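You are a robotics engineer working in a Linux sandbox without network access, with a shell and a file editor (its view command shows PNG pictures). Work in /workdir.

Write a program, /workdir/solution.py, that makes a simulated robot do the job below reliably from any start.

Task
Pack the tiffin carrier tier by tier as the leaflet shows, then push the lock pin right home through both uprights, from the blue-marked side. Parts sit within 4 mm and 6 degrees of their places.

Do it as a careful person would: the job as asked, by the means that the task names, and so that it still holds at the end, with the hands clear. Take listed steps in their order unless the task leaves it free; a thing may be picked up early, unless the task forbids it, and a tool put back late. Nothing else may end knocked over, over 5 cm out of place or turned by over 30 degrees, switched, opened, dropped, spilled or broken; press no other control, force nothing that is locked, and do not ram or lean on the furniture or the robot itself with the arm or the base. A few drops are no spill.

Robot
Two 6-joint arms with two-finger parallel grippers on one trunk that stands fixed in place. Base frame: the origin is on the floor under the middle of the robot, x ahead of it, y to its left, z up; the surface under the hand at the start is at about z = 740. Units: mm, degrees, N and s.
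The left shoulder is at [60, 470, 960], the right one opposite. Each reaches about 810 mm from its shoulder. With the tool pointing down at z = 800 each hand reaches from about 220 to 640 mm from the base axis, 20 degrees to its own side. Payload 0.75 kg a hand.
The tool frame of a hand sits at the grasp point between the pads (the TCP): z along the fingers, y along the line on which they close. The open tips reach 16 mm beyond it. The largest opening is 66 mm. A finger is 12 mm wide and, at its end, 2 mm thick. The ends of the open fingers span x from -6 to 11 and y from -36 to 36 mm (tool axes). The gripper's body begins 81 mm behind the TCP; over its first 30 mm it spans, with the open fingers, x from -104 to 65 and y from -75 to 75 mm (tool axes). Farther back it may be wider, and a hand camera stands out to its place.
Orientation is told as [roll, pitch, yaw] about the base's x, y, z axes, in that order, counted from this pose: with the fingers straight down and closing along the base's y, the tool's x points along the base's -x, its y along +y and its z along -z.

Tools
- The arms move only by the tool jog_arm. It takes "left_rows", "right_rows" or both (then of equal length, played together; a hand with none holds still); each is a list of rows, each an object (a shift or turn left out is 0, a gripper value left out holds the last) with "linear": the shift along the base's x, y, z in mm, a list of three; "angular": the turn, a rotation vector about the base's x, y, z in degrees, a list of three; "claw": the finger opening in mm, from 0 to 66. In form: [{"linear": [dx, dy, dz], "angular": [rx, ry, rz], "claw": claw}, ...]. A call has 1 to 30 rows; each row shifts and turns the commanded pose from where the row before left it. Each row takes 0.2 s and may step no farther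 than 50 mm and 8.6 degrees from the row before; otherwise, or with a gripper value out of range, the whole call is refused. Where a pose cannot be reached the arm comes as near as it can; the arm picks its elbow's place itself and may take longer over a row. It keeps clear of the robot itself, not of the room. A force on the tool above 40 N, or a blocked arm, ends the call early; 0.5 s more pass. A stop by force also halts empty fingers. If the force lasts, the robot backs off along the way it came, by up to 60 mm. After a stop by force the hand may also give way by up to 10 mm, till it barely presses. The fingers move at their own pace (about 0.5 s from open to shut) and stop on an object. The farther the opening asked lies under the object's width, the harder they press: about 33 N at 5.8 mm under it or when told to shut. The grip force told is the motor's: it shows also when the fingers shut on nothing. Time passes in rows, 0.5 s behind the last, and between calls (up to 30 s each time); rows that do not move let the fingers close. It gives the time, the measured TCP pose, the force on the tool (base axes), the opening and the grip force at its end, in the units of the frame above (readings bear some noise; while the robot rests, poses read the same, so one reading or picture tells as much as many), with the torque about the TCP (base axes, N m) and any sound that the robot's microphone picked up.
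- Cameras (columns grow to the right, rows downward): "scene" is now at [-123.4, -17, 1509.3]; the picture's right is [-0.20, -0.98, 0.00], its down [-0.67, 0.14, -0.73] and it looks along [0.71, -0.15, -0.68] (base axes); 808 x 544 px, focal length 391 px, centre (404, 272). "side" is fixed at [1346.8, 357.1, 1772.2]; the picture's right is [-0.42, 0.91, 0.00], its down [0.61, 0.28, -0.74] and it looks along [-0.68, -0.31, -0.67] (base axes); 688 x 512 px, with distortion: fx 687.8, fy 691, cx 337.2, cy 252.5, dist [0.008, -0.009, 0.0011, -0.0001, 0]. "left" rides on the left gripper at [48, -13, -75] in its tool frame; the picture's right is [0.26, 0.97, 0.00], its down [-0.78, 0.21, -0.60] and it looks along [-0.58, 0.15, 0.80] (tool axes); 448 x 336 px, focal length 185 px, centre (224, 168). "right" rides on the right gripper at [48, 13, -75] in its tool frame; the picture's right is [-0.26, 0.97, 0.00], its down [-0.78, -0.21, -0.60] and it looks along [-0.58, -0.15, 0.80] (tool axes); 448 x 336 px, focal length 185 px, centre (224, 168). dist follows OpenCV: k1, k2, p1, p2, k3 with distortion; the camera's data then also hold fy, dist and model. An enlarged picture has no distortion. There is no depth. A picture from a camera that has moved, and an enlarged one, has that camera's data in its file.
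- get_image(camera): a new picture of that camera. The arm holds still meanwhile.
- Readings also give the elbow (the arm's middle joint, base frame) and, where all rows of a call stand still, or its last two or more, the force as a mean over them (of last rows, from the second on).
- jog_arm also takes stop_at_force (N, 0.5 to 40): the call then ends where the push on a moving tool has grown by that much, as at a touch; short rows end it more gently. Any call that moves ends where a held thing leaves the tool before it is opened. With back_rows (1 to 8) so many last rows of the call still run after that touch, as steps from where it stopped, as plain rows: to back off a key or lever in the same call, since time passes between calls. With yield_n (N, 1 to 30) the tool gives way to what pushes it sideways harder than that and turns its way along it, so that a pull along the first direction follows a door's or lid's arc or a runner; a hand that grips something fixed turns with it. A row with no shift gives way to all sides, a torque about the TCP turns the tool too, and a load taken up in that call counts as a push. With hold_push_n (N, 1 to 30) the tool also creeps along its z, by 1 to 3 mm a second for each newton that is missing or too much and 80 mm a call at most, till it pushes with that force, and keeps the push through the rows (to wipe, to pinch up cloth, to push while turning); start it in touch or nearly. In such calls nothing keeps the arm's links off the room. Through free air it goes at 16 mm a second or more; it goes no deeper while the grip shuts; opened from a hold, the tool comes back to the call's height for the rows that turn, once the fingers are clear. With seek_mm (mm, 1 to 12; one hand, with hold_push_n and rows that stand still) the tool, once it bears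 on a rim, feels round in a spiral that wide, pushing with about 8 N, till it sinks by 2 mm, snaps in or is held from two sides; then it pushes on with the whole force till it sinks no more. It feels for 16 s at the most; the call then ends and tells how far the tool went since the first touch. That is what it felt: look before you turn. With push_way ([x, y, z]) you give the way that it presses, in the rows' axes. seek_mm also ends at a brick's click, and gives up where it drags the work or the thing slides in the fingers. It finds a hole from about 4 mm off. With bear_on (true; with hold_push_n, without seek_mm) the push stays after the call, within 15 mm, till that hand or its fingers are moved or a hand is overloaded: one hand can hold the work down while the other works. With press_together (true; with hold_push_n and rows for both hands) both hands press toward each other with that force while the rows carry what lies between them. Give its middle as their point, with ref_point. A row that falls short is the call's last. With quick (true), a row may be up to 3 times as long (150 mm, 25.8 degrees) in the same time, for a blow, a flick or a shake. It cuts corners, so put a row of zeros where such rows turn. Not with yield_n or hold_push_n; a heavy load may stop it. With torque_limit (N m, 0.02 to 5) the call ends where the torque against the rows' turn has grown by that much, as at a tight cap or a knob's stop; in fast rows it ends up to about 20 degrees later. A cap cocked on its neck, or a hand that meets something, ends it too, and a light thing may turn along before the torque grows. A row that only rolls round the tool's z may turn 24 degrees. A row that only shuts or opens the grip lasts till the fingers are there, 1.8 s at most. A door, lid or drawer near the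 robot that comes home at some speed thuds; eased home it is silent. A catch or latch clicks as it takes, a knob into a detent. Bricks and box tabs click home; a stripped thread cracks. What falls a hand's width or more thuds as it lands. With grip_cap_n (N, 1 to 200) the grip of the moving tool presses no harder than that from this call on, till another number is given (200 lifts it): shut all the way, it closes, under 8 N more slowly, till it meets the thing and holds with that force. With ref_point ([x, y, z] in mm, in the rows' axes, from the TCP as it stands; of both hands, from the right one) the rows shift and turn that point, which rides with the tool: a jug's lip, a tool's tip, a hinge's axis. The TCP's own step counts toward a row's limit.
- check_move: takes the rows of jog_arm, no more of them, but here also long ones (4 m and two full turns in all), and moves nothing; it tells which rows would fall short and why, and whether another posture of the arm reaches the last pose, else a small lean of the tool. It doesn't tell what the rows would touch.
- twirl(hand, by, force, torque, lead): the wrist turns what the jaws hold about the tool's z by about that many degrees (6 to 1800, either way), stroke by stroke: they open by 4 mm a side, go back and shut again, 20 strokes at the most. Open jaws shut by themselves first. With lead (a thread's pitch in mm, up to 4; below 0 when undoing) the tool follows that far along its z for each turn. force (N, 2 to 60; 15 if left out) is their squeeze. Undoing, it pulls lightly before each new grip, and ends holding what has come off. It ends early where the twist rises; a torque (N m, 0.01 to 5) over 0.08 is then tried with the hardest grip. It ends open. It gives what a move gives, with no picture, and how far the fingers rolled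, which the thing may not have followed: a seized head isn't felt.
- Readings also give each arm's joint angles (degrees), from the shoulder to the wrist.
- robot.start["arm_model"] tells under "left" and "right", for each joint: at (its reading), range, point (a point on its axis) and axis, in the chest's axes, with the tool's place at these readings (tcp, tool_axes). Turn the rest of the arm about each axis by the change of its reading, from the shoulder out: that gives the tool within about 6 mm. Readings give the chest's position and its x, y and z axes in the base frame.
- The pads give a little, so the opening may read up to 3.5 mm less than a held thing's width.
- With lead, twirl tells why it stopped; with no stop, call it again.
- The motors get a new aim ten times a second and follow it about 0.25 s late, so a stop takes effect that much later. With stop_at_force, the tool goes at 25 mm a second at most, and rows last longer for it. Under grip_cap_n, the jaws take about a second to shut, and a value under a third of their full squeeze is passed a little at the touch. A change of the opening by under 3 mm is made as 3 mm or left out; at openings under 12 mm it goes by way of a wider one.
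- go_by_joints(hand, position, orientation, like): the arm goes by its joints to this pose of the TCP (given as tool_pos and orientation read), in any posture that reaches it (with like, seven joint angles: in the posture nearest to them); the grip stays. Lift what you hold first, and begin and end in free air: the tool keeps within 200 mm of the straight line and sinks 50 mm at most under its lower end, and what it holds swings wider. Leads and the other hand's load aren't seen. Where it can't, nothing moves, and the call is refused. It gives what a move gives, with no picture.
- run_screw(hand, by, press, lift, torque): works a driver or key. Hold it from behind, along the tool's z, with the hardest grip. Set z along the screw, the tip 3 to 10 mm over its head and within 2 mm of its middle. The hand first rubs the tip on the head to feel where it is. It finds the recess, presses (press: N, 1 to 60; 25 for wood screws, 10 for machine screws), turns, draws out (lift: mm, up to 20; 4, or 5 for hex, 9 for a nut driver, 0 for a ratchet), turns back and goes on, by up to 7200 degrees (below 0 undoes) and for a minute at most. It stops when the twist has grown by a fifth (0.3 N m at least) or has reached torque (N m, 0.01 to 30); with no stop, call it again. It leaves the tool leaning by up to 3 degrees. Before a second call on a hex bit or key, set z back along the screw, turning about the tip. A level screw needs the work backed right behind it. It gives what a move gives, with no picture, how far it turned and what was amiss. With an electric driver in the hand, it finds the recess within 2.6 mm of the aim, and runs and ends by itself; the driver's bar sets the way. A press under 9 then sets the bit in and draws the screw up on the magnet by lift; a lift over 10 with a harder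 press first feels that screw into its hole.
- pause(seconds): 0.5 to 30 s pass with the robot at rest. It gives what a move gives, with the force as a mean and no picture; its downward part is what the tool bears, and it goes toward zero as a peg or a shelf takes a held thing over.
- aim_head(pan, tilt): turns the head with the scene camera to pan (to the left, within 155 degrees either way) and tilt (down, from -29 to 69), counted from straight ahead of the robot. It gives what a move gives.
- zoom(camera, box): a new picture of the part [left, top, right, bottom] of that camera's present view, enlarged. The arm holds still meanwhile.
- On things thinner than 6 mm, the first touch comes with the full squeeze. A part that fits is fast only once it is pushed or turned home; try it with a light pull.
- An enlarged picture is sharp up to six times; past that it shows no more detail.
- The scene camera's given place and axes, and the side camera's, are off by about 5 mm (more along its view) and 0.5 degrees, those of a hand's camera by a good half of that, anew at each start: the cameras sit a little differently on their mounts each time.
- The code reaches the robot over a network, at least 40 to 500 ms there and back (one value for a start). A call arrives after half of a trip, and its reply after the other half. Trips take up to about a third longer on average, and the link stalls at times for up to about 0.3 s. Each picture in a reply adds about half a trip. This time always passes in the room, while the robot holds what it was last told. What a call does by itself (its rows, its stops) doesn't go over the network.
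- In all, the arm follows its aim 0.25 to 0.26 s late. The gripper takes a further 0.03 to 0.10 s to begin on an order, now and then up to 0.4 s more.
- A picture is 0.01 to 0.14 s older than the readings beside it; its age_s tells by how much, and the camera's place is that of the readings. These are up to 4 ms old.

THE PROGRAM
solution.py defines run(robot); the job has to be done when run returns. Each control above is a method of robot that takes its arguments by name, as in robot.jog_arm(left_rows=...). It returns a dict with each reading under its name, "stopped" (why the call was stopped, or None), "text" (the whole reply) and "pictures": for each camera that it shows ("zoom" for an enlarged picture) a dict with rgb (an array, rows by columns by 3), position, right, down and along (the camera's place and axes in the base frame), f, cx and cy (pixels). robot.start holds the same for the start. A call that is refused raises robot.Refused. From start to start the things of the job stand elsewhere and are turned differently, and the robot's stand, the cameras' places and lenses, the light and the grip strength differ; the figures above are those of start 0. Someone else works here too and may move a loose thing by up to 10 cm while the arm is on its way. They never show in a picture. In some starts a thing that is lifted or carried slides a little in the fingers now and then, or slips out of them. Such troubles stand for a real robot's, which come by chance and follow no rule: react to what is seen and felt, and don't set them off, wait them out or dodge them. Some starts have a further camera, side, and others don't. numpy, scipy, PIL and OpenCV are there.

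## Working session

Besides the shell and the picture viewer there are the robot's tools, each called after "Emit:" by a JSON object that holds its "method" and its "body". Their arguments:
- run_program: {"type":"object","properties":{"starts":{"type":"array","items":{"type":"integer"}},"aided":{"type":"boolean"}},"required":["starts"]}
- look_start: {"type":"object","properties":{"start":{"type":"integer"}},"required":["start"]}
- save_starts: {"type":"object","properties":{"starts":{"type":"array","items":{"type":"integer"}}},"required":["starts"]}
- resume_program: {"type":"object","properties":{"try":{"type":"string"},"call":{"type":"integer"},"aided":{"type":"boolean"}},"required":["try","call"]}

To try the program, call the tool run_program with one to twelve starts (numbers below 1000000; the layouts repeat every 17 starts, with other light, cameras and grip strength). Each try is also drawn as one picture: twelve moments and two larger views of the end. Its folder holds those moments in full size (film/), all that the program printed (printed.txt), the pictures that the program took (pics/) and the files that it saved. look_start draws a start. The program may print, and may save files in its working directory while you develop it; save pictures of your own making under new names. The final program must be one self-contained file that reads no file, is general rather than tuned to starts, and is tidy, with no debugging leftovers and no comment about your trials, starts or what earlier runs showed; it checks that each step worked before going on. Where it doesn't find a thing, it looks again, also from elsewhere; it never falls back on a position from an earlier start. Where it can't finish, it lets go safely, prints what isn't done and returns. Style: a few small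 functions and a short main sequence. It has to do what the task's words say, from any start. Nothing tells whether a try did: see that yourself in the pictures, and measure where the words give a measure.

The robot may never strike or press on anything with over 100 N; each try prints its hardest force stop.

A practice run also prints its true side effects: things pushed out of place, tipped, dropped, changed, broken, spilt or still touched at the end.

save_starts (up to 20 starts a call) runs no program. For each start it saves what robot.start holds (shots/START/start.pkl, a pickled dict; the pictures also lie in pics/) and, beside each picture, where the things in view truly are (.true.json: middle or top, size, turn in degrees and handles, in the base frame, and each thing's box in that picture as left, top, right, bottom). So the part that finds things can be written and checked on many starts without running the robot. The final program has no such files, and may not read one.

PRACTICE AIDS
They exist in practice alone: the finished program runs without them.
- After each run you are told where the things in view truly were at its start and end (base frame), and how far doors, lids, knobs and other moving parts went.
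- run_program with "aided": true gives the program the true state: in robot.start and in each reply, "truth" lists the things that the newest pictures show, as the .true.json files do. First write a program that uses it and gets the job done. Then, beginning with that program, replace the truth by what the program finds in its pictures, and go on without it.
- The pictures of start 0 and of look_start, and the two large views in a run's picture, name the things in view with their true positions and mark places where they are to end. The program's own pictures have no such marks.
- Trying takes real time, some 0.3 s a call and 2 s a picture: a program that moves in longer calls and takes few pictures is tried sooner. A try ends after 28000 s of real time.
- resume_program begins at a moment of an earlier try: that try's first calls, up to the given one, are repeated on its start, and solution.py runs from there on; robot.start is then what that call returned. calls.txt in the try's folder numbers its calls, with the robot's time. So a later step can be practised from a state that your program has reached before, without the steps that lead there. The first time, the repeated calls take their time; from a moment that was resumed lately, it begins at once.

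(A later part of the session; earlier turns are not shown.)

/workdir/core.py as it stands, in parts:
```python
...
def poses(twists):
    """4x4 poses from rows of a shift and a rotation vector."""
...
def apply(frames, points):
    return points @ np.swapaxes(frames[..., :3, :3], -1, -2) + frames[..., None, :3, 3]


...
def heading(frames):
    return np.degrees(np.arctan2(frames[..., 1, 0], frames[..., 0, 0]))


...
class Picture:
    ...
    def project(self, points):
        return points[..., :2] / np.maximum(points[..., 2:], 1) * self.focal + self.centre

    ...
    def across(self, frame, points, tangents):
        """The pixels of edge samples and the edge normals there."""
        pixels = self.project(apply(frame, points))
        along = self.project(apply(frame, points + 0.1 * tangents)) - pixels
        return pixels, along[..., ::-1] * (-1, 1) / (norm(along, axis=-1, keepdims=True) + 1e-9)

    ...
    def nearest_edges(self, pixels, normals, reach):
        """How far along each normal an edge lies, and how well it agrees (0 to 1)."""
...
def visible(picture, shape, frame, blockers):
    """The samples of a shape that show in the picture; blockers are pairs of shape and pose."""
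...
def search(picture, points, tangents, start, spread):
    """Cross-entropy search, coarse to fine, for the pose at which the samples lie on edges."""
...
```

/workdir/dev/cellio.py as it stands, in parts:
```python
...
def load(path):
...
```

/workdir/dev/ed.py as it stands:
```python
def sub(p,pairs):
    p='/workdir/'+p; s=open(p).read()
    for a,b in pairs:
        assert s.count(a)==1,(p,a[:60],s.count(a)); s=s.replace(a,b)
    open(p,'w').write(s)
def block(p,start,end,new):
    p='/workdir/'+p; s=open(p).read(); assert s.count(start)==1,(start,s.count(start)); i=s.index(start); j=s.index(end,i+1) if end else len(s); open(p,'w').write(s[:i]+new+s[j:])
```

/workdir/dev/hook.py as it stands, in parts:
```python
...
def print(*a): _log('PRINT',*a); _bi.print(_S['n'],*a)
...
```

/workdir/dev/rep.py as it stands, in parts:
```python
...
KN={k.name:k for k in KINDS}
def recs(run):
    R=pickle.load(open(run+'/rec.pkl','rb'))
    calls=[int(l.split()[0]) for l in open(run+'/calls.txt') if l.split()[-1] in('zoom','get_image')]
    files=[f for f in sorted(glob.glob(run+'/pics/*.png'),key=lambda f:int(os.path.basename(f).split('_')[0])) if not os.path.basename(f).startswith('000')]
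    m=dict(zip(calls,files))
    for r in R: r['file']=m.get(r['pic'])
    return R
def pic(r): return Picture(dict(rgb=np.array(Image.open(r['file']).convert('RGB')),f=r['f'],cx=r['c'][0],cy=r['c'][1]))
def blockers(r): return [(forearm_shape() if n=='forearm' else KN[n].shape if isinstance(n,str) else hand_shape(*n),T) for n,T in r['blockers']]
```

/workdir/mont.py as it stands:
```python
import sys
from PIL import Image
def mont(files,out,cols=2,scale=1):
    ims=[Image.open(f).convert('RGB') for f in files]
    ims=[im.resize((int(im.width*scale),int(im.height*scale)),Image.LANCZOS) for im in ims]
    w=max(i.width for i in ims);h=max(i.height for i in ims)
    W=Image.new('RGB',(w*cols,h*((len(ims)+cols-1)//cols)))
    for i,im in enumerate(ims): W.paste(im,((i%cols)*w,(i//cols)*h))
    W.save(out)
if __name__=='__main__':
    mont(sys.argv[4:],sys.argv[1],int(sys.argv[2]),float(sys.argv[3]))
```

```bash
cd /workdir && awk '$1>=165 && $1<=226' runs/022_start37/log.txt | grep -v "tight\|scene/" | cut -c1-210
```

```text
165  270    right/rice box True sc 0.78 n 109 d [ 0.  -0.1 -0.2  0.1 -0.1 -0.1] err [-1.3  1.6 -0.6] h0.1 l0.1/0
166  270    right/frame True sc 0.73 n 179 d [-0.5  1.5 -3.   0.2  0.  -0.2] err [-1.5  2.3  0.5] h-0.3 l0.0/0
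166  270    right/green tier True sc 0.84 n 200 d [ 0.6  0.6 -1.4 -0.  -0.   0.1] err [-1.1  1.7 -0. ] h0.9 l0.0/0
166  270    right/rice box True sc 0.79 n 109 d [-0.1  0.  -0.1  0.1 -0.   0.1] err [-1.5  1.1  0.4] h0.2 l0.4/0
167  270 LINE_UP rice box 48 2
168  276  move right 17 to [323.4 -53.9 836.4] miss [1.6 1.2 0.2] [-0.2 -0.1  0.3] q [ 62.  34.  85. -18.  58.  69.] F [1.6, 1.8, 2.4] o 13.8
169  278  move right 1 to [321.7 -56.1 835.8] miss [ 0.  -0.9 -0.5] [ 0.5  0.3 -0.1] q [ 62.  34.  85. -17.  59.  69.] F [3.5, 6.0, -3.3] o 13.8
170  278    right/frame True sc 0.76 n 64 d [ 0.5 -0.7 -0.5 -0.5 -0.3  0.1] err [-1.7  2.3  0.5] h-0.1 l0.0/0
170  278    right/green tier True sc 0.82 n 136 d [ 0.1 -0.1 -0.7  0.   0.  -0. ] err [-1.2  2.  -0. ] h0.9 l0.0/0
170  278    right/rice box True sc 0.79 n 109 d [ 0.1  0.2  0.5 -0.  -0.3  0.2] err [-2.6  0.8  1.3] h1.1 l0.3/1
171  278 LINE_UP rice box 22 1.2
172  281  move right 4 to [322.8 -54.3 810.4] miss [1.  0.8 0.4] [0.  0.1 0. ] q [ 62.  37.  86. -18.  56.  70.] F [1.7, 2.3, 2.3] o 13.8
173  282  move right 1 to [321.3 -55.6 808.3] miss [-0.6 -0.5 -1.8] [ 0.1 -0.   0.1] q [ 62.  37.  86. -18.  55.  71.] F [4.3, 9.6, -5.1] o 13.8
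174  282    right/frame True sc 0.79 n 44 d [ 0.2 -0.4 -0.1 -0.4  0.1 -0.1] err [-1.5  2.2  0.5] h-0.3 l0.0/0
174  282    right/green tier True sc 0.86 n 132 d [ 0.1 -0.   0.3  0.3  0.1  0.1] err [-1.1  1.9 -0. ] h0.8 l0.0/0
174  282    right/rice box True sc 0.83 n 104 d [-0.1  0.1  0.3 -0.3  0.2  0.1] err [-2.3  1.3  1.3] h0.8 l0.3/1
176  286  move right 8 to [322.7 -56.  790. ] miss [ 0.6 -0.8  0. ] [ 0.3 -0.2  0.1] q [ 62.  39.  87. -19.  53.  71.] F [-1.6, -2.1, 4.2] o 13.8
177  286    right/frame True sc 0.80 n 43 d [ 0.1 -0.1  0.7 -0.1  0.1 -0.1] err [-1.1  2.1  0.5] h-0.3 l0.0/0
177  286    right/green tier True sc 0.84 n 106 d [-0.3  0.1 -0.   0.1 -0.1 -0.2] err [-0.7  2.  -0. ] h0.5 l0.0/0
177  286    right/rice box True sc 0.87 n 67 d [-0.2 -0.4 -0.6  0.   0.2  0.1] err [-1.9  1.6  1.4] h0.8 l0.5/1
178  286 seated rice box True [-1.4 -0.7  1.4 -0.2  0.5  0.2] TRUE [([348.0, -58.0, 829.0], -90.0, 0, [740.0, 919.0]), ([320.0, -58.0, 767.0], 89.0, 0, [750.0, 785.0])]
178  286 LINE_UP rice box 2.5 1.0
179  288  move right 1 to [321.9 -55.1 789.3] miss [-0.2 -0.2 -1.4] [-0.   0.3  0.1] q [ 62.  39.  87. -18.  53.  71.] F [0.9, 1.6, -5.2] o 13.8
180  288    right/frame True sc 0.78 n 42 d [ 0.1 -0.3  0.6 -0.1  0.  -0. ] err [-1.2  2.1  0.5] h-0.5 l0.0/0
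180  288    right/green tier True sc 0.84 n 101 d [-0.1  0.1 -0.2  0.1  0.   0. ] err [-0.8  1.1 -0. ] h0.5 l0.0/0
180  288    right/rice box True sc 0.80 n 64 d [-0.  -0.3 -0.3 -0.1 -0.1  0.1] err [-1.8  0.8  0.9] h0.4 l0.4/0
181  288 LET_GO rice box
182  291  claw 33 32.8
183  294  move right 10 to [321.1 -55.6 834.7] miss [-0.5 -0.6  0.1] [-0.2  0.1  0.2] q [ 62.  34.  86. -17.  59.  70.] F [-1.0, -0.5, -5.7] o 32.8
184  294    right/frame True sc 0.78 n 66 d [-0.3 -0.1 -0.3 -0.2  0.   0.2] err [-1.3  2.4  0.5] h-0.3 l0.0/0
184  294    right/green tier True sc 0.84 n 171 d [ 0.1  0.5 -0.6  0.3 -0.1 -0.3] err [-0.9  1.3 -0. ] h0.5 l0.0/0
184  294    right/rice box True sc 0.84 n 116 d [ 0.2 -0.9 -1.1 -1.3  0.1 -0.1] err [-1.8  1.2  0.5] h1.1 l1.0/0
185  294 SEATED rice box True [ 0.1 -0.1  0.5 -0.5 -0.1 -0.4] TRUE [([348.0, -58.0, 829.0], -90.0, 0, [740.0, 919.0]), ([319.0, -56.0, 767.0], 88.0, 0, [750.0, 784.0])]
185  294   choose rice box 1 None 
185  294   choose rice box 1 ('8.1', 'rice box', 'left', 'lean 45', array([630.1, -49.9, 745.9]), array([372.5, -55.5, 750. ]), '-91', 'in') {'taking': False}
185  294   choose rice box 1 ('1.7', 'rice box', 'right', 'lean 12', array([630.1, -49.9, 745.9]), array([372.5, -55.5, 750. ]), '-91', 'in') {'taking': False}
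185  294   choose rice box 620 None 
185  294 PLAN None cpu 1
185  294 PRINT Looking again: there is no way to pack the rice box
185  294 REGROUP
185  294 PARK
185  294 PARK
186  302  move right 19 to [319.2 -56.3 947.6] miss [-1.8 -0.6  0.4] [-0.4  0.  -0.2] q [ 62.  25.  77. -15.  75.  66.] F [2.2, 2.9, -3.0] o 32.8
188  312  move right 42 to [ 207.9 -595.9 1088.6] miss [-1.8  3.9 -1. ] [-0.3 -0.6 -0.4] q [-37. -37. 118.  -4.  91.   2.] F [4.8, -2.5, 4.0] o 32.8
201  312 SURVEY missing [] fences 1902
201  312   choose rice box 1 None 
201  312   choose rice box 1 ('8.1', 'rice box', 'left', 'lean 45', array([630.1, -49.9, 745.9]), array([372.4, -55.5, 749.9]), '-90', 'in') {'taking': False}
201  312   choose rice box 1 ('1.7', 'rice box', 'right', 'lean 12', array([630.1, -49.9, 745.9]), array([372.4, -55.5, 749.9]), '-90', 'in') {'taking': False}
201  312   choose rice box 676 ('9.2', 'rice box', 'right', 'lean 45', array([630.1, -49.9, 745.9]), array([ 574., -522.,  740.]), '150', 'table 2.0') 
201  312 PLAN ('9.2', 'rice box', 'right', 'lean 45', array([630.1, -49.9, 745.9]), array([ 574., -522.,  740.]), '150', 'table 2.0') cpu 2
201  312 PICK rice box
201  312 PARK
203  332  move right 41 to [580.2 -77.1 837.1] miss [ 3.7 -1.2 -0.8] [ 0.2 -0.1 -0.1] q [ 41.  47.  72. -36.  22.  41.] F [-5.7, -7.1, 3.6] o 32.8
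204  334  claw 31 32.8
205  334    right/rice box True sc 0.68 0.25 0.17 n 135 d [ -8.3 -37.    2.   26.    2.8   5. ] err [ 50.2 -63.    8.6] h1.3 l26.2/0
206  338  move right 12 to [668.9 -75.3 822.3] miss [ 2.6 -1.3  3.7] [-0.  -0.3  0.3] q [31. 67. 36. 15. 35. -9.] F [16.8, 11.1, -2.7] o 32.8
207  341  move right 10 to [664.6 -73.8 813.2] miss [-0.8  0.  -5.3] [-0.1  0.5 -0.3] q [31. 67. 36. 15. 35. -9.] F [11.5, 6.8, -5.2] o 32.8
208  344  move right 9 to [664.7 -73.7 816.4] miss [-0.7  0.  -2.1] [0.1 0.4 0.2] q [31. 67. 37. 15. 35. -8.] F [19.3, 11.2, -4.6] o 32.8
209  344    right/rice box False sc 0.40 0.37 0.22 n 94 d [  2.2 -42.1   1.9   7.7   0.8  -4.8] err [ 50.2 -63.    8.6] h1.3 l26.2/0
209  344 PRINT Looking again: the rice box is not under the hand
209  344 REGROUP
209  344 PARK
209  344 PARK
211  357  move right 51 to [ 207.1 -595.8 1085. ] miss [-3.   4.5 -5. ] [ 0.2 -0.5  0.1] q [-37. -38. 119.  -5.  91.   3.] F [4.7, -2.2, 3.7] o 32.8
224  357    find scene rice box [610.9   6.4 745. ] x1 True sc 0.71 0.35 0.32 n 158 d [-0.2 -0.1  1.8  0.1 -0.1 -0.3] err [-6.8  3.2  5.5] h0.6 l0.0/0
224  357 SURVEY missing [] fences 1902
224  357   choose rice box 1 None 
224  357   choose rice box 1 ('8.1', 'rice box', 'left', 'lean 45', array([612.3,   6.2, 745.5]), array([372.3, -55.5, 750. ]), '-90', 'in') {'taking': False}
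224  357   choose rice box 1 ('1.7', 'rice box', 'right', 'lean 12', array([612.3,   6.2, 745.5]), array([372.3, -55.5, 750. ]), '-90', 'in') {'taking': False}
224  357   choose rice box 673 None 
224  357 PLAN None cpu 1
224  357 PRINT Looking again: there is no way to pack the rice box
224  357 REGROUP
224  357 PARK
224  357 PARK
```

```bash
cd /workdir && ls runs/022_start35/pics | head -5; ls runs/022_start35/pics | grep -v json | sed -n '/^0*14[0-9]/p'; python3 mont.py /tmp/a.png 2 0.9 runs/022_start35/pics/*141*scene*.png runs/022_start35/o0142.jpg runs/022_start35/o0144.jpg runs/022_start35/o0145.jpg
```

```text
000_left.json
000_left.png
000_right.json
000_right.png
000_scene.json
141_zoom.png
142_zoom.png
145_zoom.png
146_zoom.pngTraceback (most recent call last):
  File "/workdir/mont.py", line 11, in <module>
    mont(sys.argv[4:],sys.argv[1],int(sys.argv[2]),float(sys.argv[3]))
    ~~~~^^^^^^^^^^^^^^^^^^^^^^^^^^^^^^^^^^^^^^^^^^^^^^^^^^^^^^^^^^^^^^
  File "/workdir/mont.py", line 4, in mont
    ims=[Image.open(f).convert('RGB') for f in files]
         ~~~~~~~~~~^^^
    fp = builtins.open(filename, "rb")
FileNotFoundError: [Errno 2] No such file or directory: 'runs/022_start35/pics/*141*scene*.png'
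```

```bash
cd /workdir && ls runs/022_start35/pics | grep scene | head; python3 mont.py /tmp/a.png 2 0.9 runs/022_start35/film/$(ls runs/022_start35/film | tail -1) runs/022_start35/o0142.jpg runs/022_start35/o0144.jpg runs/022_start35/o0145.jpg; ls runs/022_start35/film
```

```text
000_scene.json
000_scene.png
002_scene.json
002_scene.png
009_scene.json
009_scene.png
086_scene.json
086_scene.png
167_scene.json
167_scene.png
00_0s.png
01_22s.png
02_57s.png
03_88s.png
04_123s.png
05_160s.png
06_236s.png
07_290s.png
08_390s.png
09_475s.png
10_558s.png
11_590s.png
```

View /tmp/a.png

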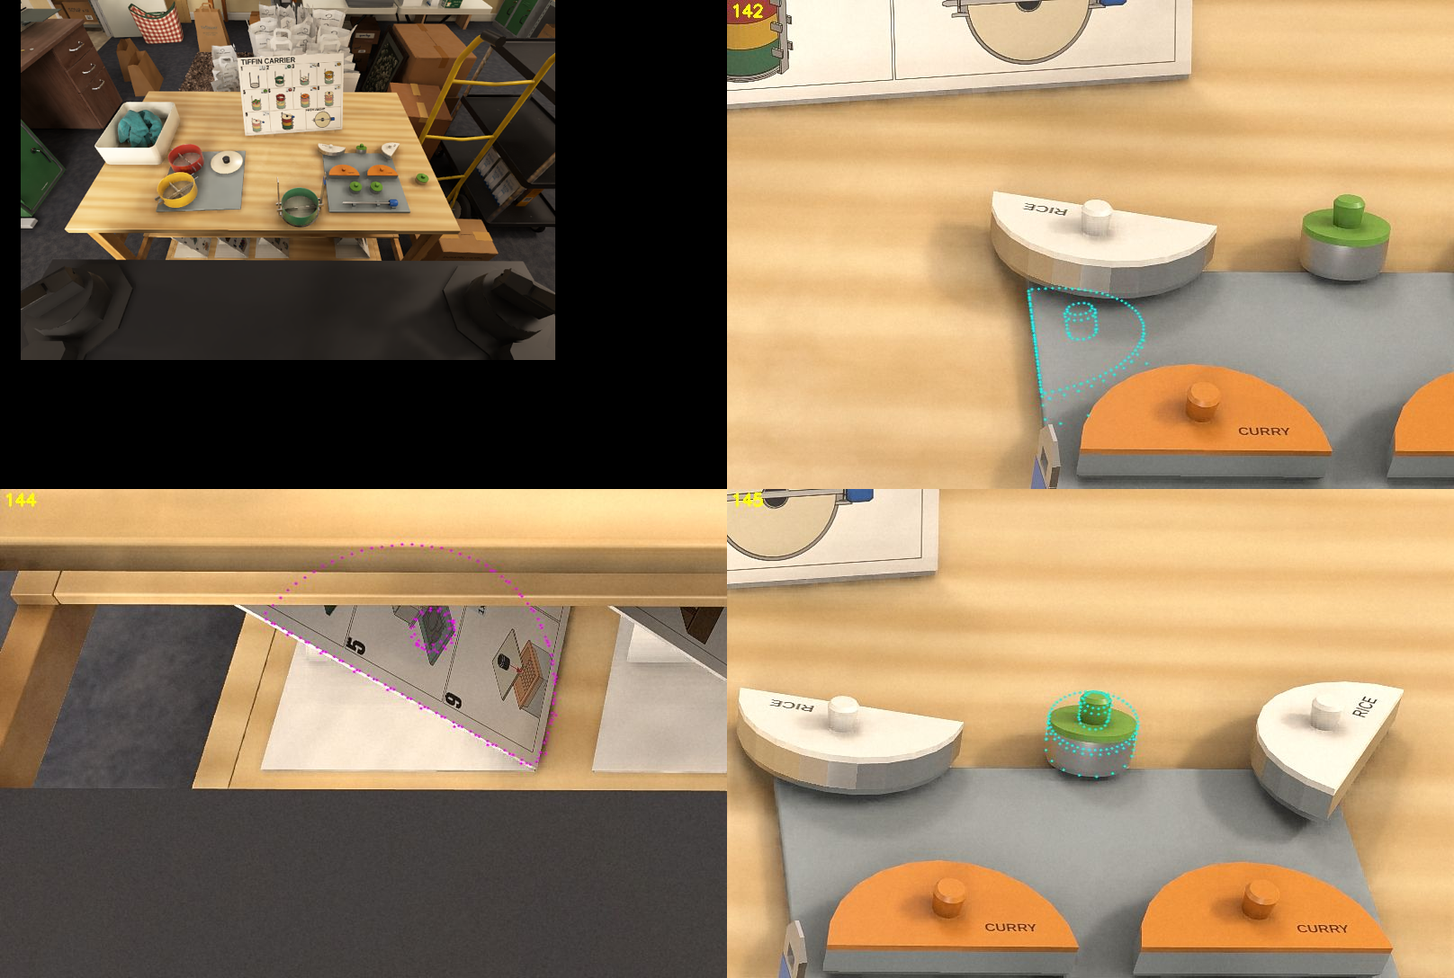

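```bash
cd /workdir && ls dev; cat dev/rep.py dev/cellio.py | head -80; ls runs | sed 's/_start.*//' | uniq -c | tr '\n' ' '; ls runs/022_start35/pics | wc -l; du -sh runs; df -h /workdir | tail -1
```

```text
acc.py
an1.py
an2.py
an3.py
an4.py
an5.py
an6.py
an7.py
an8.py
ba.py
ba2.py
base.py
cellio.py
col.py
col2.py
e1.py
e2.py
e3.py
e4.py
e5.py
e6.py
e7.py
ed.py
f1.py
fake.py
fing.py
hook.py
lay.py
lid2.py
lid3.py
m1.py
plot.py
r1.py
r2.py
r3.py
r4.py
rep.py
room.py
s.sh
scale.py
servo.py
shapefit.py
sum.py
t1.py
vis.py
import sys,pickle,glob,json,os; sys.path.insert(0,'/workdir')
from core import *
import core
from PIL import Image
np.set_printoptions(precision=1,suppress=True,linewidth=200)
KN={k.name:k for k in KINDS}
def recs(run):
    R=pickle.load(open(run+'/rec.pkl','rb'))
    calls=[int(l.split()[0]) for l in open(run+'/calls.txt') if l.split()[-1] in('zoom','get_image')]
    files=[f for f in sorted(glob.glob(run+'/pics/*.png'),key=lambda f:int(os.path.basename(f).split('_')[0])) if not os.path.basename(f).startswith('000')]
    m=dict(zip(calls,files))
    for r in R: r['file']=m.get(r['pic'])
    return R
def pic(r): return Picture(dict(rgb=np.array(Image.open(r['file']).convert('RGB')),f=r['f'],cx=r['c'][0],cy=r['c'][1]))
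def blockers(r): return [(forearm_shape() if n=='forearm' else KN[n].shape if isinstance(n,str) else hand_shape(*n),T) for n,T in r['blockers']]
import sys,pickle,json,glob; sys.path.insert(0,'/workdir')
from core import *
import core
np.set_printoptions(precision=1,suppress=True,linewidth=200)
class R: pass
def load(path):
    st=pickle.load(open(path,'rb'))
    r=R(); r.start=pickle.load(open('/workdir/shots/0/start.pkl','rb'))
    c=object.__new__(Cell); c.robot=r; c.belief=Belief(); c.arms=[Arm(h,r,c.belief) for h in('left','right')]
    for a,(j,o,b) in zip(c.arms,st['arms']):
        a.joints,a.opening=j,o
        for k,v in zip(a.keys(),b): c.belief[k][:]=v
    c.stock=[Part(k,c.belief) for k in KINDS for _ in range(k.count)]; c.frame=c.stock[0]; c.fences=st['fences']; c.stale=False
    for p,(k,T,h,m) in zip(c.stock,st['stock']):
        p.moves=m
        if k: p.set(T,1,None if h is None else c.arms[h=='right'] if isinstance(h,str) else c.stock[h])
    rgb,f,cen,cam,out=st['view']
    c.view=TableView(Picture(dict(rgb=rgb,f=f,cx=cen[0],cy=cen[1])),cam,[])
    c.view.outlines={c.stock[i]:np.unpackbits(o)[:rgb.shape[0]*rgb.shape[1]].reshape(rgb.shape[:2]) for i,o in out.items()}
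    return c
      1 002       1 003       1 004       1 005       1 006       1 007       1 008       1 009       3 010       2 011       2 012       9 013       2 014       2 015       2 016       8 017       2 018       8 019       1 020       8 021       9 022 482
6.6G	runs
/dev/vda        252G  8.3G   73G  11% /
```

```bash
cd /workdir && cat > /tmp/f.py <<'EOF'
import re,glob,numpy as np,collections
R=collections.defaultdict(list)
for f in sorted(glob.glob('runs/02[0-2]*/log.txt')):
    for l in open(f):
        m=re.search(r'find (\w+) ([a-z ]+) \[.*?\] x(\d+) (True|False) sc (\S+).*? n (\d+) d \[.*?\] ?(?:err \[(.*?)\] h(\S+) l(\S+)/(\d+))?',l)
        if not m: continue
        if m[4]=='True' and m[7]:
            e=np.linalg.norm([float(x) for x in m[7].split()])
            R[m[2],e<25].append((float(m[5]),float(m[9]),int(m[10]),f[5:17],l.split()[0]))
        elif m[4]=='False': R[m[2],'no'].append((float(m[5]),0,0,f[5:17],l.split()[0]))
for k in sorted(R,key=str):
    v=sorted(R[k]); print(k,len(v),'min %.2f med %.2f max %.2f'%(v[0][0],v[len(v)//2][0],v[-1][0]), v[:3] if k[1] is True else v[-3:])
EOF
python3 /tmp/f.py
```

```text
('chutney pot', 'no') 22 min 0.43 med 0.46 max 0.53 [(0.52, 0, 0, '022_start35/', '262'), (0.52, 0, 0, '022_start35/', '308'), (0.53, 0, 0, '022_start35/', '170')]
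('chutney pot', np.True_) 71 min 0.64 med 0.77 max 0.83 [(0.82, 0.0, 0, '022_start45/', '21'), (0.83, 0.0, 0, '021_start4/l', '20'), (0.83, 0.0, 0, '022_start45/', '19')]
('curry box', np.True_) 37 min 0.67 med 0.85 max 0.92 [(0.9, 0.0, 0, '022_start35/', '16'), (0.9, 0.0, 0, '022_start41/', '16'), (0.92, 0.0, 0, '021_start15/', '15')]
('frame', 'no') 30 min 0.19 med 0.36 max 0.66 [(0.56, 0, 0, '022_start41/', '37'), (0.6, 0, 0, '022_start41/', '40'), (0.66, 0, 0, '022_start41/', '44')]
('frame', np.True_) 11 min 0.74 med 0.80 max 0.84 [(0.83, 0.0, 0, '022_start37/', '8'), (0.84, 0.0, 0, '021_start14/', '80'), (0.84, 0.0, 0, '022_start43/', '10')]
('green tier', 'no') 1 min 0.32 med 0.32 max 0.32 [(0.32, 0, 0, '022_start34/', '9')]
('green tier', np.True_) 17 min 0.79 med 0.84 max 0.86 [(0.86, 0.0, 0, '022_start36/', '9'), (0.86, 0.0, 0, '022_start41/', '12'), (0.86, 0.0, 0, '022_start43/', '11')]
('lid', 'no') 3 min 0.22 med 0.24 max 0.31 [(0.22, 0, 0, '022_start34/', '13'), (0.24, 0, 0, '022_start50/', '12'), (0.31, 0, 0, '022_start45/', '12')]
('lid', np.True_) 17 min 0.86 med 0.89 max 0.91 [(0.91, 0.0, 0, '021_start5/l', '13'), (0.91, 0.0, 0, '022_start50/', '13'), (0.91, 0.1, 0, '022_start34/', '14')]
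('lock pin', np.False_) 2 min 0.62 med 0.67 max 0.67 [(0.62, 0.0, 90, '022_start43/', '23'), (0.67, 8.0, 90, '022_start43/', '67')]
('lock pin', np.True_) 17 min 0.67 med 0.75 max 0.83 [(0.82, 0.0, 90, '021_start12/', '21'), (0.82, 0.0, 90, '021_start5/l', '22'), (0.83, 0.0, 90, '021_start4/l', '21')]
('red tier', np.True_) 17 min 0.79 med 0.83 max 0.89 [(0.87, 0.0, 0, '021_start6/l', '12'), (0.88, 0.0, 0, '022_start35/', '13'), (0.89, 0.0, 0, '022_start43/', '13')]
('rice box', 'no') 21 min 0.34 med 0.44 max 0.56 [(0.53, 0, 0, '022_start35/', '214'), (0.55, 0, 0, '022_start35/', '283'), (0.56, 0, 0, '022_start35/', '20')]
('rice box', np.False_) 10 min 0.59 med 0.60 max 0.61 [(0.6, 20.2, 14, '022_start35/', '215'), (0.61, 18.0, 14, '022_start35/', '238'), (0.61, 21.2, 14, '022_start35/', '144')]
('rice box', np.True_) 37 min 0.59 med 0.76 max 0.86 [(0.84, 0.0, 0, '022_start45/', '17'), (0.84, 7.7, 8, '022_start41/', '18'), (0.86, 7.6, 8, '021_start15/', '16')]
('yellow tier', np.True_) 19 min 0.76 med 0.84 max 0.88 [(0.87, 0.0, 0, '022_start43/', '12'), (0.88, 0.0, 0, '021_start12/', '10'), (0.88, 6.1, 6, '022_start36/', '10')]
```

```bash
cd /workdir && grep "find\|SURVEY\|SEARCH" runs/022_start41/log.txt | head -50 | cut -c1-170; echo; grep "lock pin" runs/022_start43/log.txt | head -30 | cut -c1-170
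```

```text
  8   23    find scene frame [568.6 202.4 740. ] x1 False sc 0.34 0.29 0.28 n 484 d [ -2.7  30.1   9.2 -29.3  -4.8 -15.6] 
  9   23    find scene frame [601.8 527.  740. ] x1 False sc 0.32 0.27 0.27 n 472 d [ 49.4 -46.6 -13.5 -12.9 -30.6 -15.8] 
 10   23    find scene frame [ 588.6 -402.3  740. ] x1 False sc 0.19 0.19 0.19 n 441 d [ -6.1  14.3  14.4  15.9  -6.2 -19.5] 
 11   23    find scene frame [815.2 -56.8 740. ] x1 False sc 0.46 0.45 0.37 n 447 d [ 10.5 -18.9   7.9  -0.4  -0.2   8. ] 
 12   23    find scene green tier [414.6 199.8 745. ] x1 True sc 0.86 0.86 0.86 n 295 d [-13.1   4.7   5.   -0.2   0.2 -14.4] err [ 3.8  6.8 -3.1] h0.5 l0.0/0
 13   23    find scene yellow tier [410.  345.3 745. ] x1 True sc 0.81 0.81 0.81 n 338 d [-1.6  9.6  3.9  0.   0.1 15.5] err [ 2.   7.3 -3.2] h0.5 l0.0/0
 14   23    find scene red tier [565.5 348.7 745. ] x1 True sc 0.86 0.86 0.86 n 279 d [ -7.5  16.1   1.9   0.   -0.  -44.5] err [ 2.5  8.7 -3.6] h0.5 l0.0/0
 15   23    find scene lid [553.1 195.1 745. ] x1 True sc 0.90 0.90 0.89 n 151 d [ 0.2  0.8  0.4 -0.1 -0.1 -0. ] err [ 4.2  8.2 -3.9] h180.0 l0.0/0
 16   23    find scene curry box [ 507.  -244.2  745. ] x1 True sc 0.90 0.90 0.90 n 152 d [ -3.5  -2.4   7.3  -0.1  -0.1 -29.7] err [ 6.2  7.6 -2.4] h0.3 l0.0/0
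 17   23    find scene curry box [ 492.6 -490.4  745. ] x1 True sc 0.71 0.70 0.62 n 156 d [ 17.1  22.5 -23.3  -1.    2.    0.5] err [ 7.1  9.1 -2.2] h1.3 l4.2/6
 18   23    find scene rice box [ 638.3 -283.   745. ] x1 True sc 0.84 0.57 0.41 n 142 d [-7.2  2.8  5.2 -0.2  7.7 -3.4] err [ 3.8 10.1  0.2] h0.6 l7.7/8
 19   23    find scene rice box [ 605.8 -374.2  745. ] x1 True sc 0.82 0.42 0.36 n 157 d [-7.8 -1.   6.3 -0.1 -0.1  5.5] err [ 6.4  9.  -2.4] h0.5 l0.0/0
 20   23    find scene chutney pot [ 602.8 -165.4  745. ] x1 True sc 0.75 0.75 0.75 n 125 d [  7.9  -9.5  -3.9 -24.8   0.1  -0. ] err [ 7.   8.6 -5.5] h120.0 l24.8/25
 21   23    find scene chutney pot [ 476.  -342.4  745. ] x1 True sc 0.76 0.76 0.76 n 126 d [-4.1 -7.  -5.2 -0.  -0.   0. ] err [ 9.2  5.9 -5.3] h-115.0 l0.0/0
 22   23    find scene chutney pot [ 432.7 -276.5  745. ] x1 True sc 0.77 0.77 0.77 n 127 d [-2.2 -3.9 -2.8 -0.1  0.   0. ] err [ 8.1  5.9 -4.7] h-180.0 l0.0/0
 23   23    find scene chutney pot [ 377.8 -489.1  745. ] x1 True sc 0.82 0.82 0.82 n 126 d [-11.5  11.  -12.6  -0.1  -0.    0. ] err [6.6 8.1 2. ] h99.0 l0.0/0
 24   23    find scene lock pin [ 369.2 -395.4  758. ] x1 True sc 0.76 0.76 0.47 n 141 d [ 1.1 -4.1 -3.7  0.   0.3 29.9] err [ 8.3  5.1 -3.8] h3.1 l0.0/90
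 24   23 SURVEY missing ['frame'] fences 1722
 24   23 SEARCH_FOR
 26   23    find scene frame [565.2 204.6 740. ] x4 False sc 0.44 0.44 0.42 n 174 d [ 41.1   2.5 -30.3  27.4  46.8  -1. ] 
 27   23    find scene frame [600.5 528.2 740. ] x4 False sc 0.40 0.39 0.38 n 445 d [ 55.5 -48.1  -1.3 -14.4 -32.9  -3.2] 
 28   23    find scene frame [ 581.9 -395.7  740. ] x4 False sc 0.51 0.51 0.38 n 187 d [-90.   23.6  95.1  82.6  88.7  -0.6] 
 29   23    find scene frame [810.  -53.7 740. ] x4 False sc 0.52 0.51 0.51 n 485 d [ 47.3 -52.9  -2.1 -51.8  -6.2   5.4] 
 32  134    find right frame [ 426.9 -388.4  740. ] x4 False sc 0.40 0.40 0.40 n 433 d [-27.1  21.8 -32.    6.2 -16.3  -8.5] 
 33  134    find right frame [ 534.4 -397.3  740. ] x4 False sc 0.39 0.39 0.38 n 441 d [ -3.  -15.9   6.5 -35.9 -15.1   0.9] 
 34  134    find right frame [ 575. -285.  740.] x4 False sc 0.45 0.43 0.43 n 313 d [ 24.2  63.7 -45.7 -13.8 -40.1  20.1] 
 37  210    find right frame [ 568.  -328.6  740. ] x4 False sc 0.56 0.54 0.53 n 52 d [22.9 56.1  8.1 -1.2 17.7 18.9] 
 38  210    find right frame [509.1 -74.8 740. ] x4 False sc 0.19 0.18 0.17 n 27 d [ 9.  -1.6  3.5 -7.7 10.6  0.5] 
 39  210    find right frame [ 456.3 -297.6  740. ] x4 False sc 0.50 0.49 0.47 n 122 d [ 95.1 -24.2  -0.6  -3.2 -16.7 -11.2] 
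 40  210    find right frame [ 398.3 -657.4  740. ] x4 False sc 0.60 0.51 0.51 n 160 d [-38.2 -97.4  66.5 -10.2 -50.1   9.6] 
 43  267    find right frame [ 422.1 -251.1  740. ] x4 False sc 0.45 0.43 0.40 n 199 d [ 25.1 -10.5 -35.5  76.7 -42.4  -0.6] 
 44  267    find right frame [ 444.1 -398.6  740. ] x4 False sc 0.66 0.51 0.47 n 101 d [-41.9 -10.2  17.8  46.6 -10.4  -7.1] 
 45  267    find right frame [564.  -50.8 740. ] x4 True sc 0.74 0.73 0.73 n 372 d [-5.   4.3  3.8 -3.   1.   5.9] err [-3.7  6.2  0.5] h-1.1 l0.0/0
 93  376 SURVEY missing [] fences 1731
135  441 SURVEY missing [] fences 1740
251  652 SURVEY missing [] fences 1920

 23   21    find scene lock pin [ 324.5 -382.8  758. ] x1 True sc 0.62 0.62 0.62 n 138 d [ 30.9  30.8  10.2  -0.   -4.9 -24. ] err [-30.2  13.4  -0.4] h-1.6 l0.0/90
 66  100    scene/lock pin False sc 0.42 0.39 0.36 n 129 d [ -7.1 -11.9 -20.7  -0.  -26.3  14.5] err [-31.8  11.5  -0.2] h-1.7 l0.0/90
 67  100    find scene lock pin [ 284.7 -379.4  760.8] x1 True sc 0.67 0.67 0.64 n 139 d [ 9.9  6.  10.3  0.  -7.8  7.4] err [-40.6  17.7  15.7] h2.6 l8.0/90
492  822   choose lock pin 1 ('0.5', 'lock pin', 'right', 'lean 0', array([ 281. , -373.6,  766.7]), array([ 322.7, -125.7,  904. ]), '90', 'in') 
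492  822 PLAN ('0.5', 'lock pin', 'right', 'lean 0', array([ 281. , -373.6,  766.7]), array([ 322.7, -125.7,  904. ]), '90', 'in') cpu 0
492  822 PICK lock pin
497  842    right/lock pin False sc 0.52 0.49 0.48 n 138 d [-11.6  -8.7  -5.7  -0.1   6.   -4.1] err [-41.1  16.1  16.3] h3.5 l7.7/90
497  842 PRINT Looking again: the lock pin is not under the hand
501  848    find scene lock pin [ 322.3 -386.8  758. ] x1 True sc 0.78 0.62 0.56 n 140 d [ 0.7 -2.7 -1.5  0.   0.3 32.7] err [ 8.4  4.1 -3.3] h-1.2 l0.0/90
501  848   choose lock pin 1 ('0.2', 'lock pin', 'right', 'lean 0', array([ 324.2, -386.8,  757.8]), array([ 322.6, -125.7,  904. ]), '90', 'in') 
501  848 PLAN ('0.2', 'lock pin', 'right', 'lean 0', array([ 324.2, -386.8,  757.8]), array([ 322.6, -125.7,  904. ]), '90', 'in') cpu 0
501  848 PICK lock pin
504  858    right/lock pin True sc 0.78 n 138 d [ 2.2  1.6  1.6  0.  -0.1  0.3] err [ 6.8  5.3 -1. ] h-1.1 l0.0/90
506  861    right/lock pin True sc 0.83 n 137 d [-0.1 -0.3  0.1  0.   0.   0.2] err [ 6.7  5.3 -1.1] h-1.0 l0.1/90
508  863    right/lock pin True sc 0.85 n 132 d [ 0.1  0.2  0.1 -0.  -0.2  0.1] err [ 6.5  5.3 -0.8] h-0.9 l0.1/90
511  867    right/lock pin True sc 0.87 n 125 d [-0.  -0.2  0.6  0.   0.2  0.3] err [ 6.3  6.  -0.4] h-73.5 l0.3/90
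511  867   choose lock pin 1 ('0.1', 'lock pin', 'right', 'lean 0', array([ 324. , -384.8,  784.8]), array([ 322.6, -125.7,  904. ]), '90', 'in') 
511  867 PLAN ('0.1', 'lock pin', 'right', 'lean 0', array([ 324. , -384.8,  784.8]), array([ 322.6, -125.7,  904. ]), '90', 'in') cpu 0
511  867 PUT_IN lock pin
513  870    right/lock pin True sc 0.90 n 132 d [ 0.   0.  -0.1 -0.   0.  -0.1] err [ 5.4  5.3 -0.4] h-83.1 l0.4/90
514  870    right/lock pin True sc 0.91 n 132 d [ 0.   0.  -0.1 -0.  -0.  -0. ] err [ 5.4  5.2 -0.6] h-83.1 l0.6/90
515  870    scene/lock pin True sc 0.88 n 120 d [-0.1 -0.2  1.   0.   0.3  0.1] err [ 5.8  5.  -0.2] h-84.0 l0.5/90
516  873 LINE_UP lock pin 160 1.0
519  876    right/lock pin True sc 0.90 n 132 d [ 0.1  0.  -0.2 -0.  -0.2 -0.1] err [ 5.5  6.  -0.7] h-80.5 l0.3/90
520  876    scene/lock pin True sc 0.88 n 119 d [-0.5 -0.1 -0.1 -0.   0.3  0.1] err [5.3 5.7 0.3] h-80.4 l0.3/90
520  876 LINE_UP lock pin 147 2
522  879    right/lock pin True sc 0.91 n 126 d [ 0.1 -0.  -0.2  0.   0.2 -0.1] err [ 5.5  5.2 -0. ] h-80.9 l0.1/90
523  879    scene/lock pin True sc 0.87 n 117 d [ 0.   0.   0.1  0.   0.2 -0.1] err [ 5.5  5.2 -0.1] h-80.9 l0.1/90
523  879 LINE_UP lock pin 100 2
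525  882    right/lock pin True sc 0.87 n 115 d [ 0.  -0.  -0.1 -0.  -0.1  0.1] err [4.6 5.  0.1] h-87.4 l0.3/90
```

```bash
cd /workdir && python3 mont.py /tmp/a.png 2 0.9 runs/022_start37/o0205.jpg runs/022_start37/o0209.jpg runs/022_start41/pics/009_scene.png runs/022_start43/o0023.jpg 2>&1 || ls runs/022_start41/pics | grep scene.png
```

```text
(no output)
```

View /tmp/a.png

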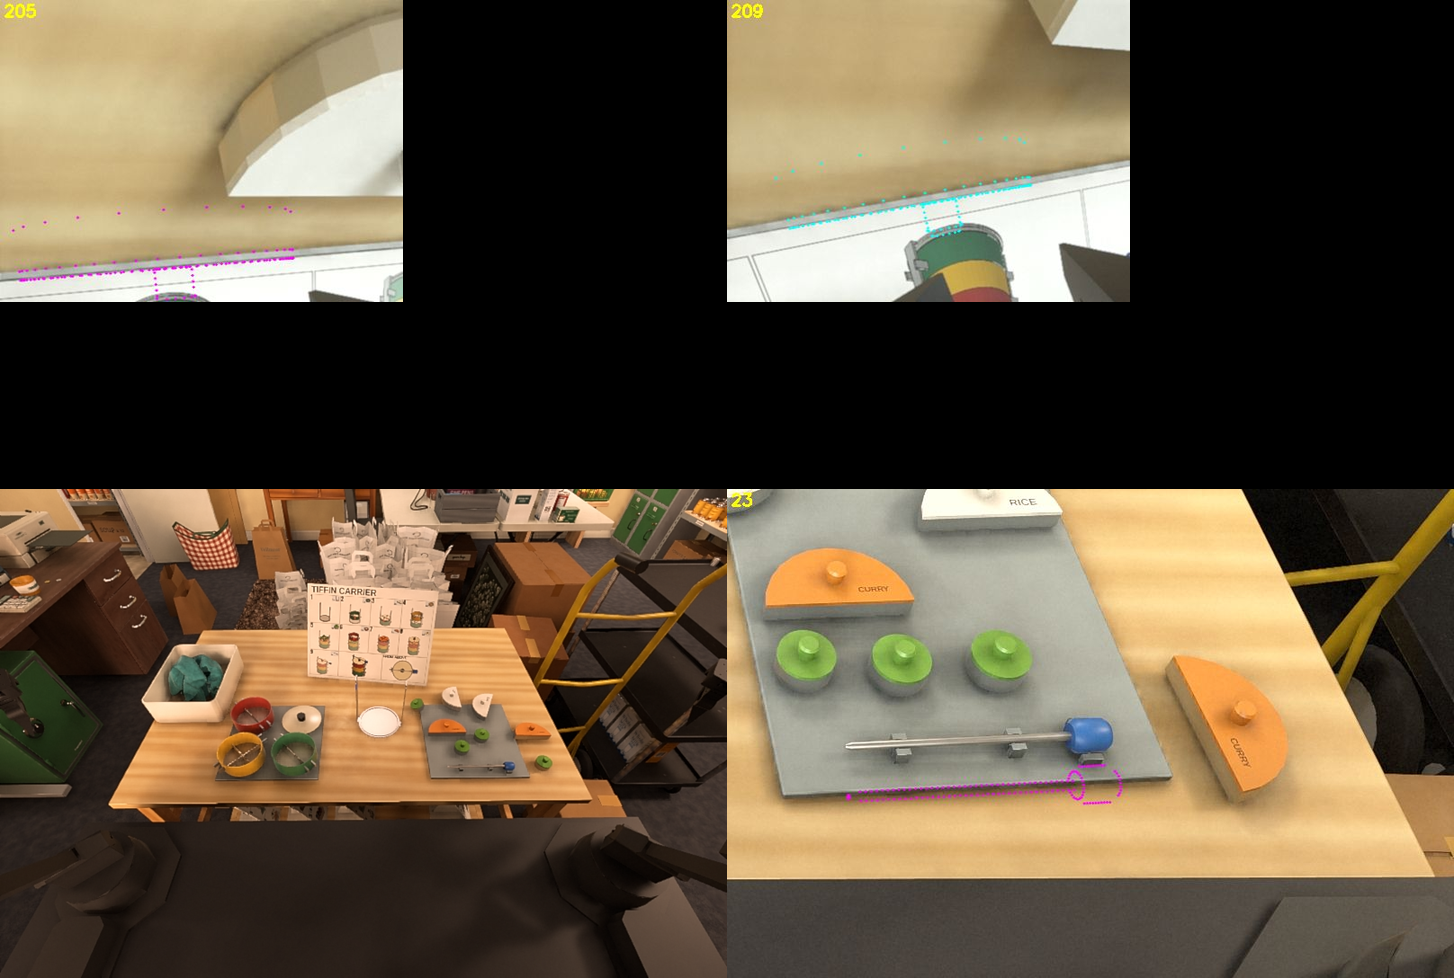

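```bash
cd /workdir && cat > dev/feat.py <<'EOF'
import sys; sys.path.insert(0,'/workdir/dev')
from rep import *
from multiprocessing import Pool
N={'frame':'tiffin frame','lid':'tiffin lid'}
MID={'frame':(0,0,89.5),'lid':(0,0,13),'rice box':(0,3.1,17),'curry box':(0,3.1,17),'chutney pot':(0,0,17),'lock pin':(78,0,0)}
def error(r,P=None):
    T=r['cam']@(r['pose'] if P is None else P); k=r['kind']; c=(T@np.r_[MID.get(k,(0,0,24)),1])[:3]
    ts=r['truth'].get(N.get(k,k))
    if not ts: return None
    t=min(ts,key=lambda t:norm(t['centre']-c)); m=180 if k in('frame',) or 'tier' in k else 360
    h=abs((heading(T)-t['yaw']+m/2)%m-m/2)*(k not in('lid','chutney pot','lock pin'))
    l=abs(np.degrees(np.arccos(np.clip(T[2,2],-1,1)))-t['tilt']) if k!='lock pin' else 0
    return norm(c-t['centre']),h,l
def one(run):
    out=[]; rng=np.random.default_rng(1)
    try: R=recs(run)
    except Exception as e: return out
    for r in R:
        if not r['kind'] or r['cam'] is None or not r['file'] or r['score']<.42: continue
        e=error(r)
        if e is None: continue
        bad=e[0]>22 or e[1]>12 or e[2]>12
        if not bad and not r['tag'].startswith('find') and r['score']>.68 and rng.random()>.06: continue
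        p=pic(r); sh=KN[r['kind']].shape
        P,Tn=visible(p,sh,r['pose'],blockers(r)+[(sh,r['pose'])])
        if len(P)<25: continue
        px,n=p.across(r['pose'],P,Tn); off,w=p.nearest_edges(px,n,1.5)
        nud=p.project(apply(r['pose']@poses(.01*np.eye(6)),P)); s=((nud-px)*n).sum(2)/.01
        out.append(dict(run=run,pic=r['pic'],tag=r['tag'],kind=r['kind'],ok=r['ok'],score=r['score'],err=e,bad=bad,w=w,n=n,s=s,px=px,P=P,file=r['file']))
    return out
if __name__=='__main__':
    runs=sorted(glob.glob('runs/01[7-9]_*')+glob.glob('runs/02*'))
    with Pool(2) as p: D=sum(p.map(one,runs,1),[])
    pickle.dump(D,open('/tmp/feat.pkl','wb')); print(len(D),sum(d['bad'] for d in D))
EOF
time python3 dev/feat.py
```

```text
4813 3176
real	1m46.777s
user	3m9.663s
sys	0m13.720s
```

```bash
cd /workdir && cat > /tmp/g.py <<'EOF'
import pickle,collections,numpy as np
D=pickle.load(open('/tmp/feat.pkl','rb'))
C=collections.Counter((d['kind'],d['tag'].split('/')[0][:4],d['err'][0]>22,d['err'][1]>12,d['err'][2]>12) for d in D if d['bad'])
for k,v in C.most_common(14): print(k,v)
print(collections.Counter(d['run'][5:] for d in D if d['bad']).most_common(12))
EOF
python3 /tmp/g.py | sed 's/np\.\(True\|False\)_/\1/g'
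```

```text
('red tier', 'scen', True, True, False) 739
('red tier', 'left', True, True, False) 513
('rice box', 'righ', True, False, False) 384
('rice box', 'scen', True, False, False) 322
('red tier', 'righ', True, True, False) 294
('rice box', 'scen', True, True, False) 257
('rice box', 'righ', True, True, False) 173
('red tier', 'left', True, False, False) 110
('rice box', 'find', True, True, False) 73
('red tier', 'scen', True, False, False) 73
('red tier', 'find', True, False, False) 27
('rice box', 'scen', True, True, True) 23
('red tier', 'righ', True, False, False) 18
('frame', 'find', True, True, False) 17
[('019_start3', 151), ('021_start4', 127), ('021_start12', 121), ('021_start10', 119), ('018_start7', 117), ('019_start8', 113), ('021_start14', 107), ('019_start11', 104), ('019_start6', 103), ('022_start41', 102), ('021_start5', 98), ('017_start7', 97)]
```

```bash
cd /workdir && python3 - <<'EOF'
import sys; sys.path.insert(0,'dev')
from ed import *
sub('dev/rep.py',[("    for r in R: r['file']=m.get(r['pic'])\n","    for r in R:\n        r['file']=m.get(r['pic']); r['kind']=next((k for k in KN if k in r['tag']),None)\n")])
sub('dev/feat.py',[("rng.random()>.06","rng.random()>.1")])
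EOF
python3 dev/feat.py; python3 /tmp/g.py | sed 's/np\.\(True\|False\)_/\1/g'
```

```text
2886 172
('frame', 'find', True, True, False) 17
('lock pin', 'scen', True, False, False) 15
('rice box', 'left', False, True, True) 13
('rice box', 'find', True, True, False) 13
('lock pin', 'find', True, False, False) 11
('chutney pot', 'find', True, False, True) 11
('rice box', 'find', True, True, True) 10
('chutney pot', 'find', False, False, True) 10
('rice box', 'find', True, False, True) 8
('rice box', 'righ', False, False, True) 7
('rice box', 'find', False, True, True) 6
('curry box', 'righ', True, False, False) 6
('frame', 'find', True, True, True) 5
('rice box', 'find', True, False, False) 4
[('022_start35', 46), ('019_start4', 25), ('019_start10', 22), ('017_start7', 16), ('019_start6', 12), ('022_start41', 11), ('017_start6', 10), ('017_start9', 7), ('019_start3', 4), ('019_start5', 4), ('021_start12', 4), ('022_start43', 4)]
```

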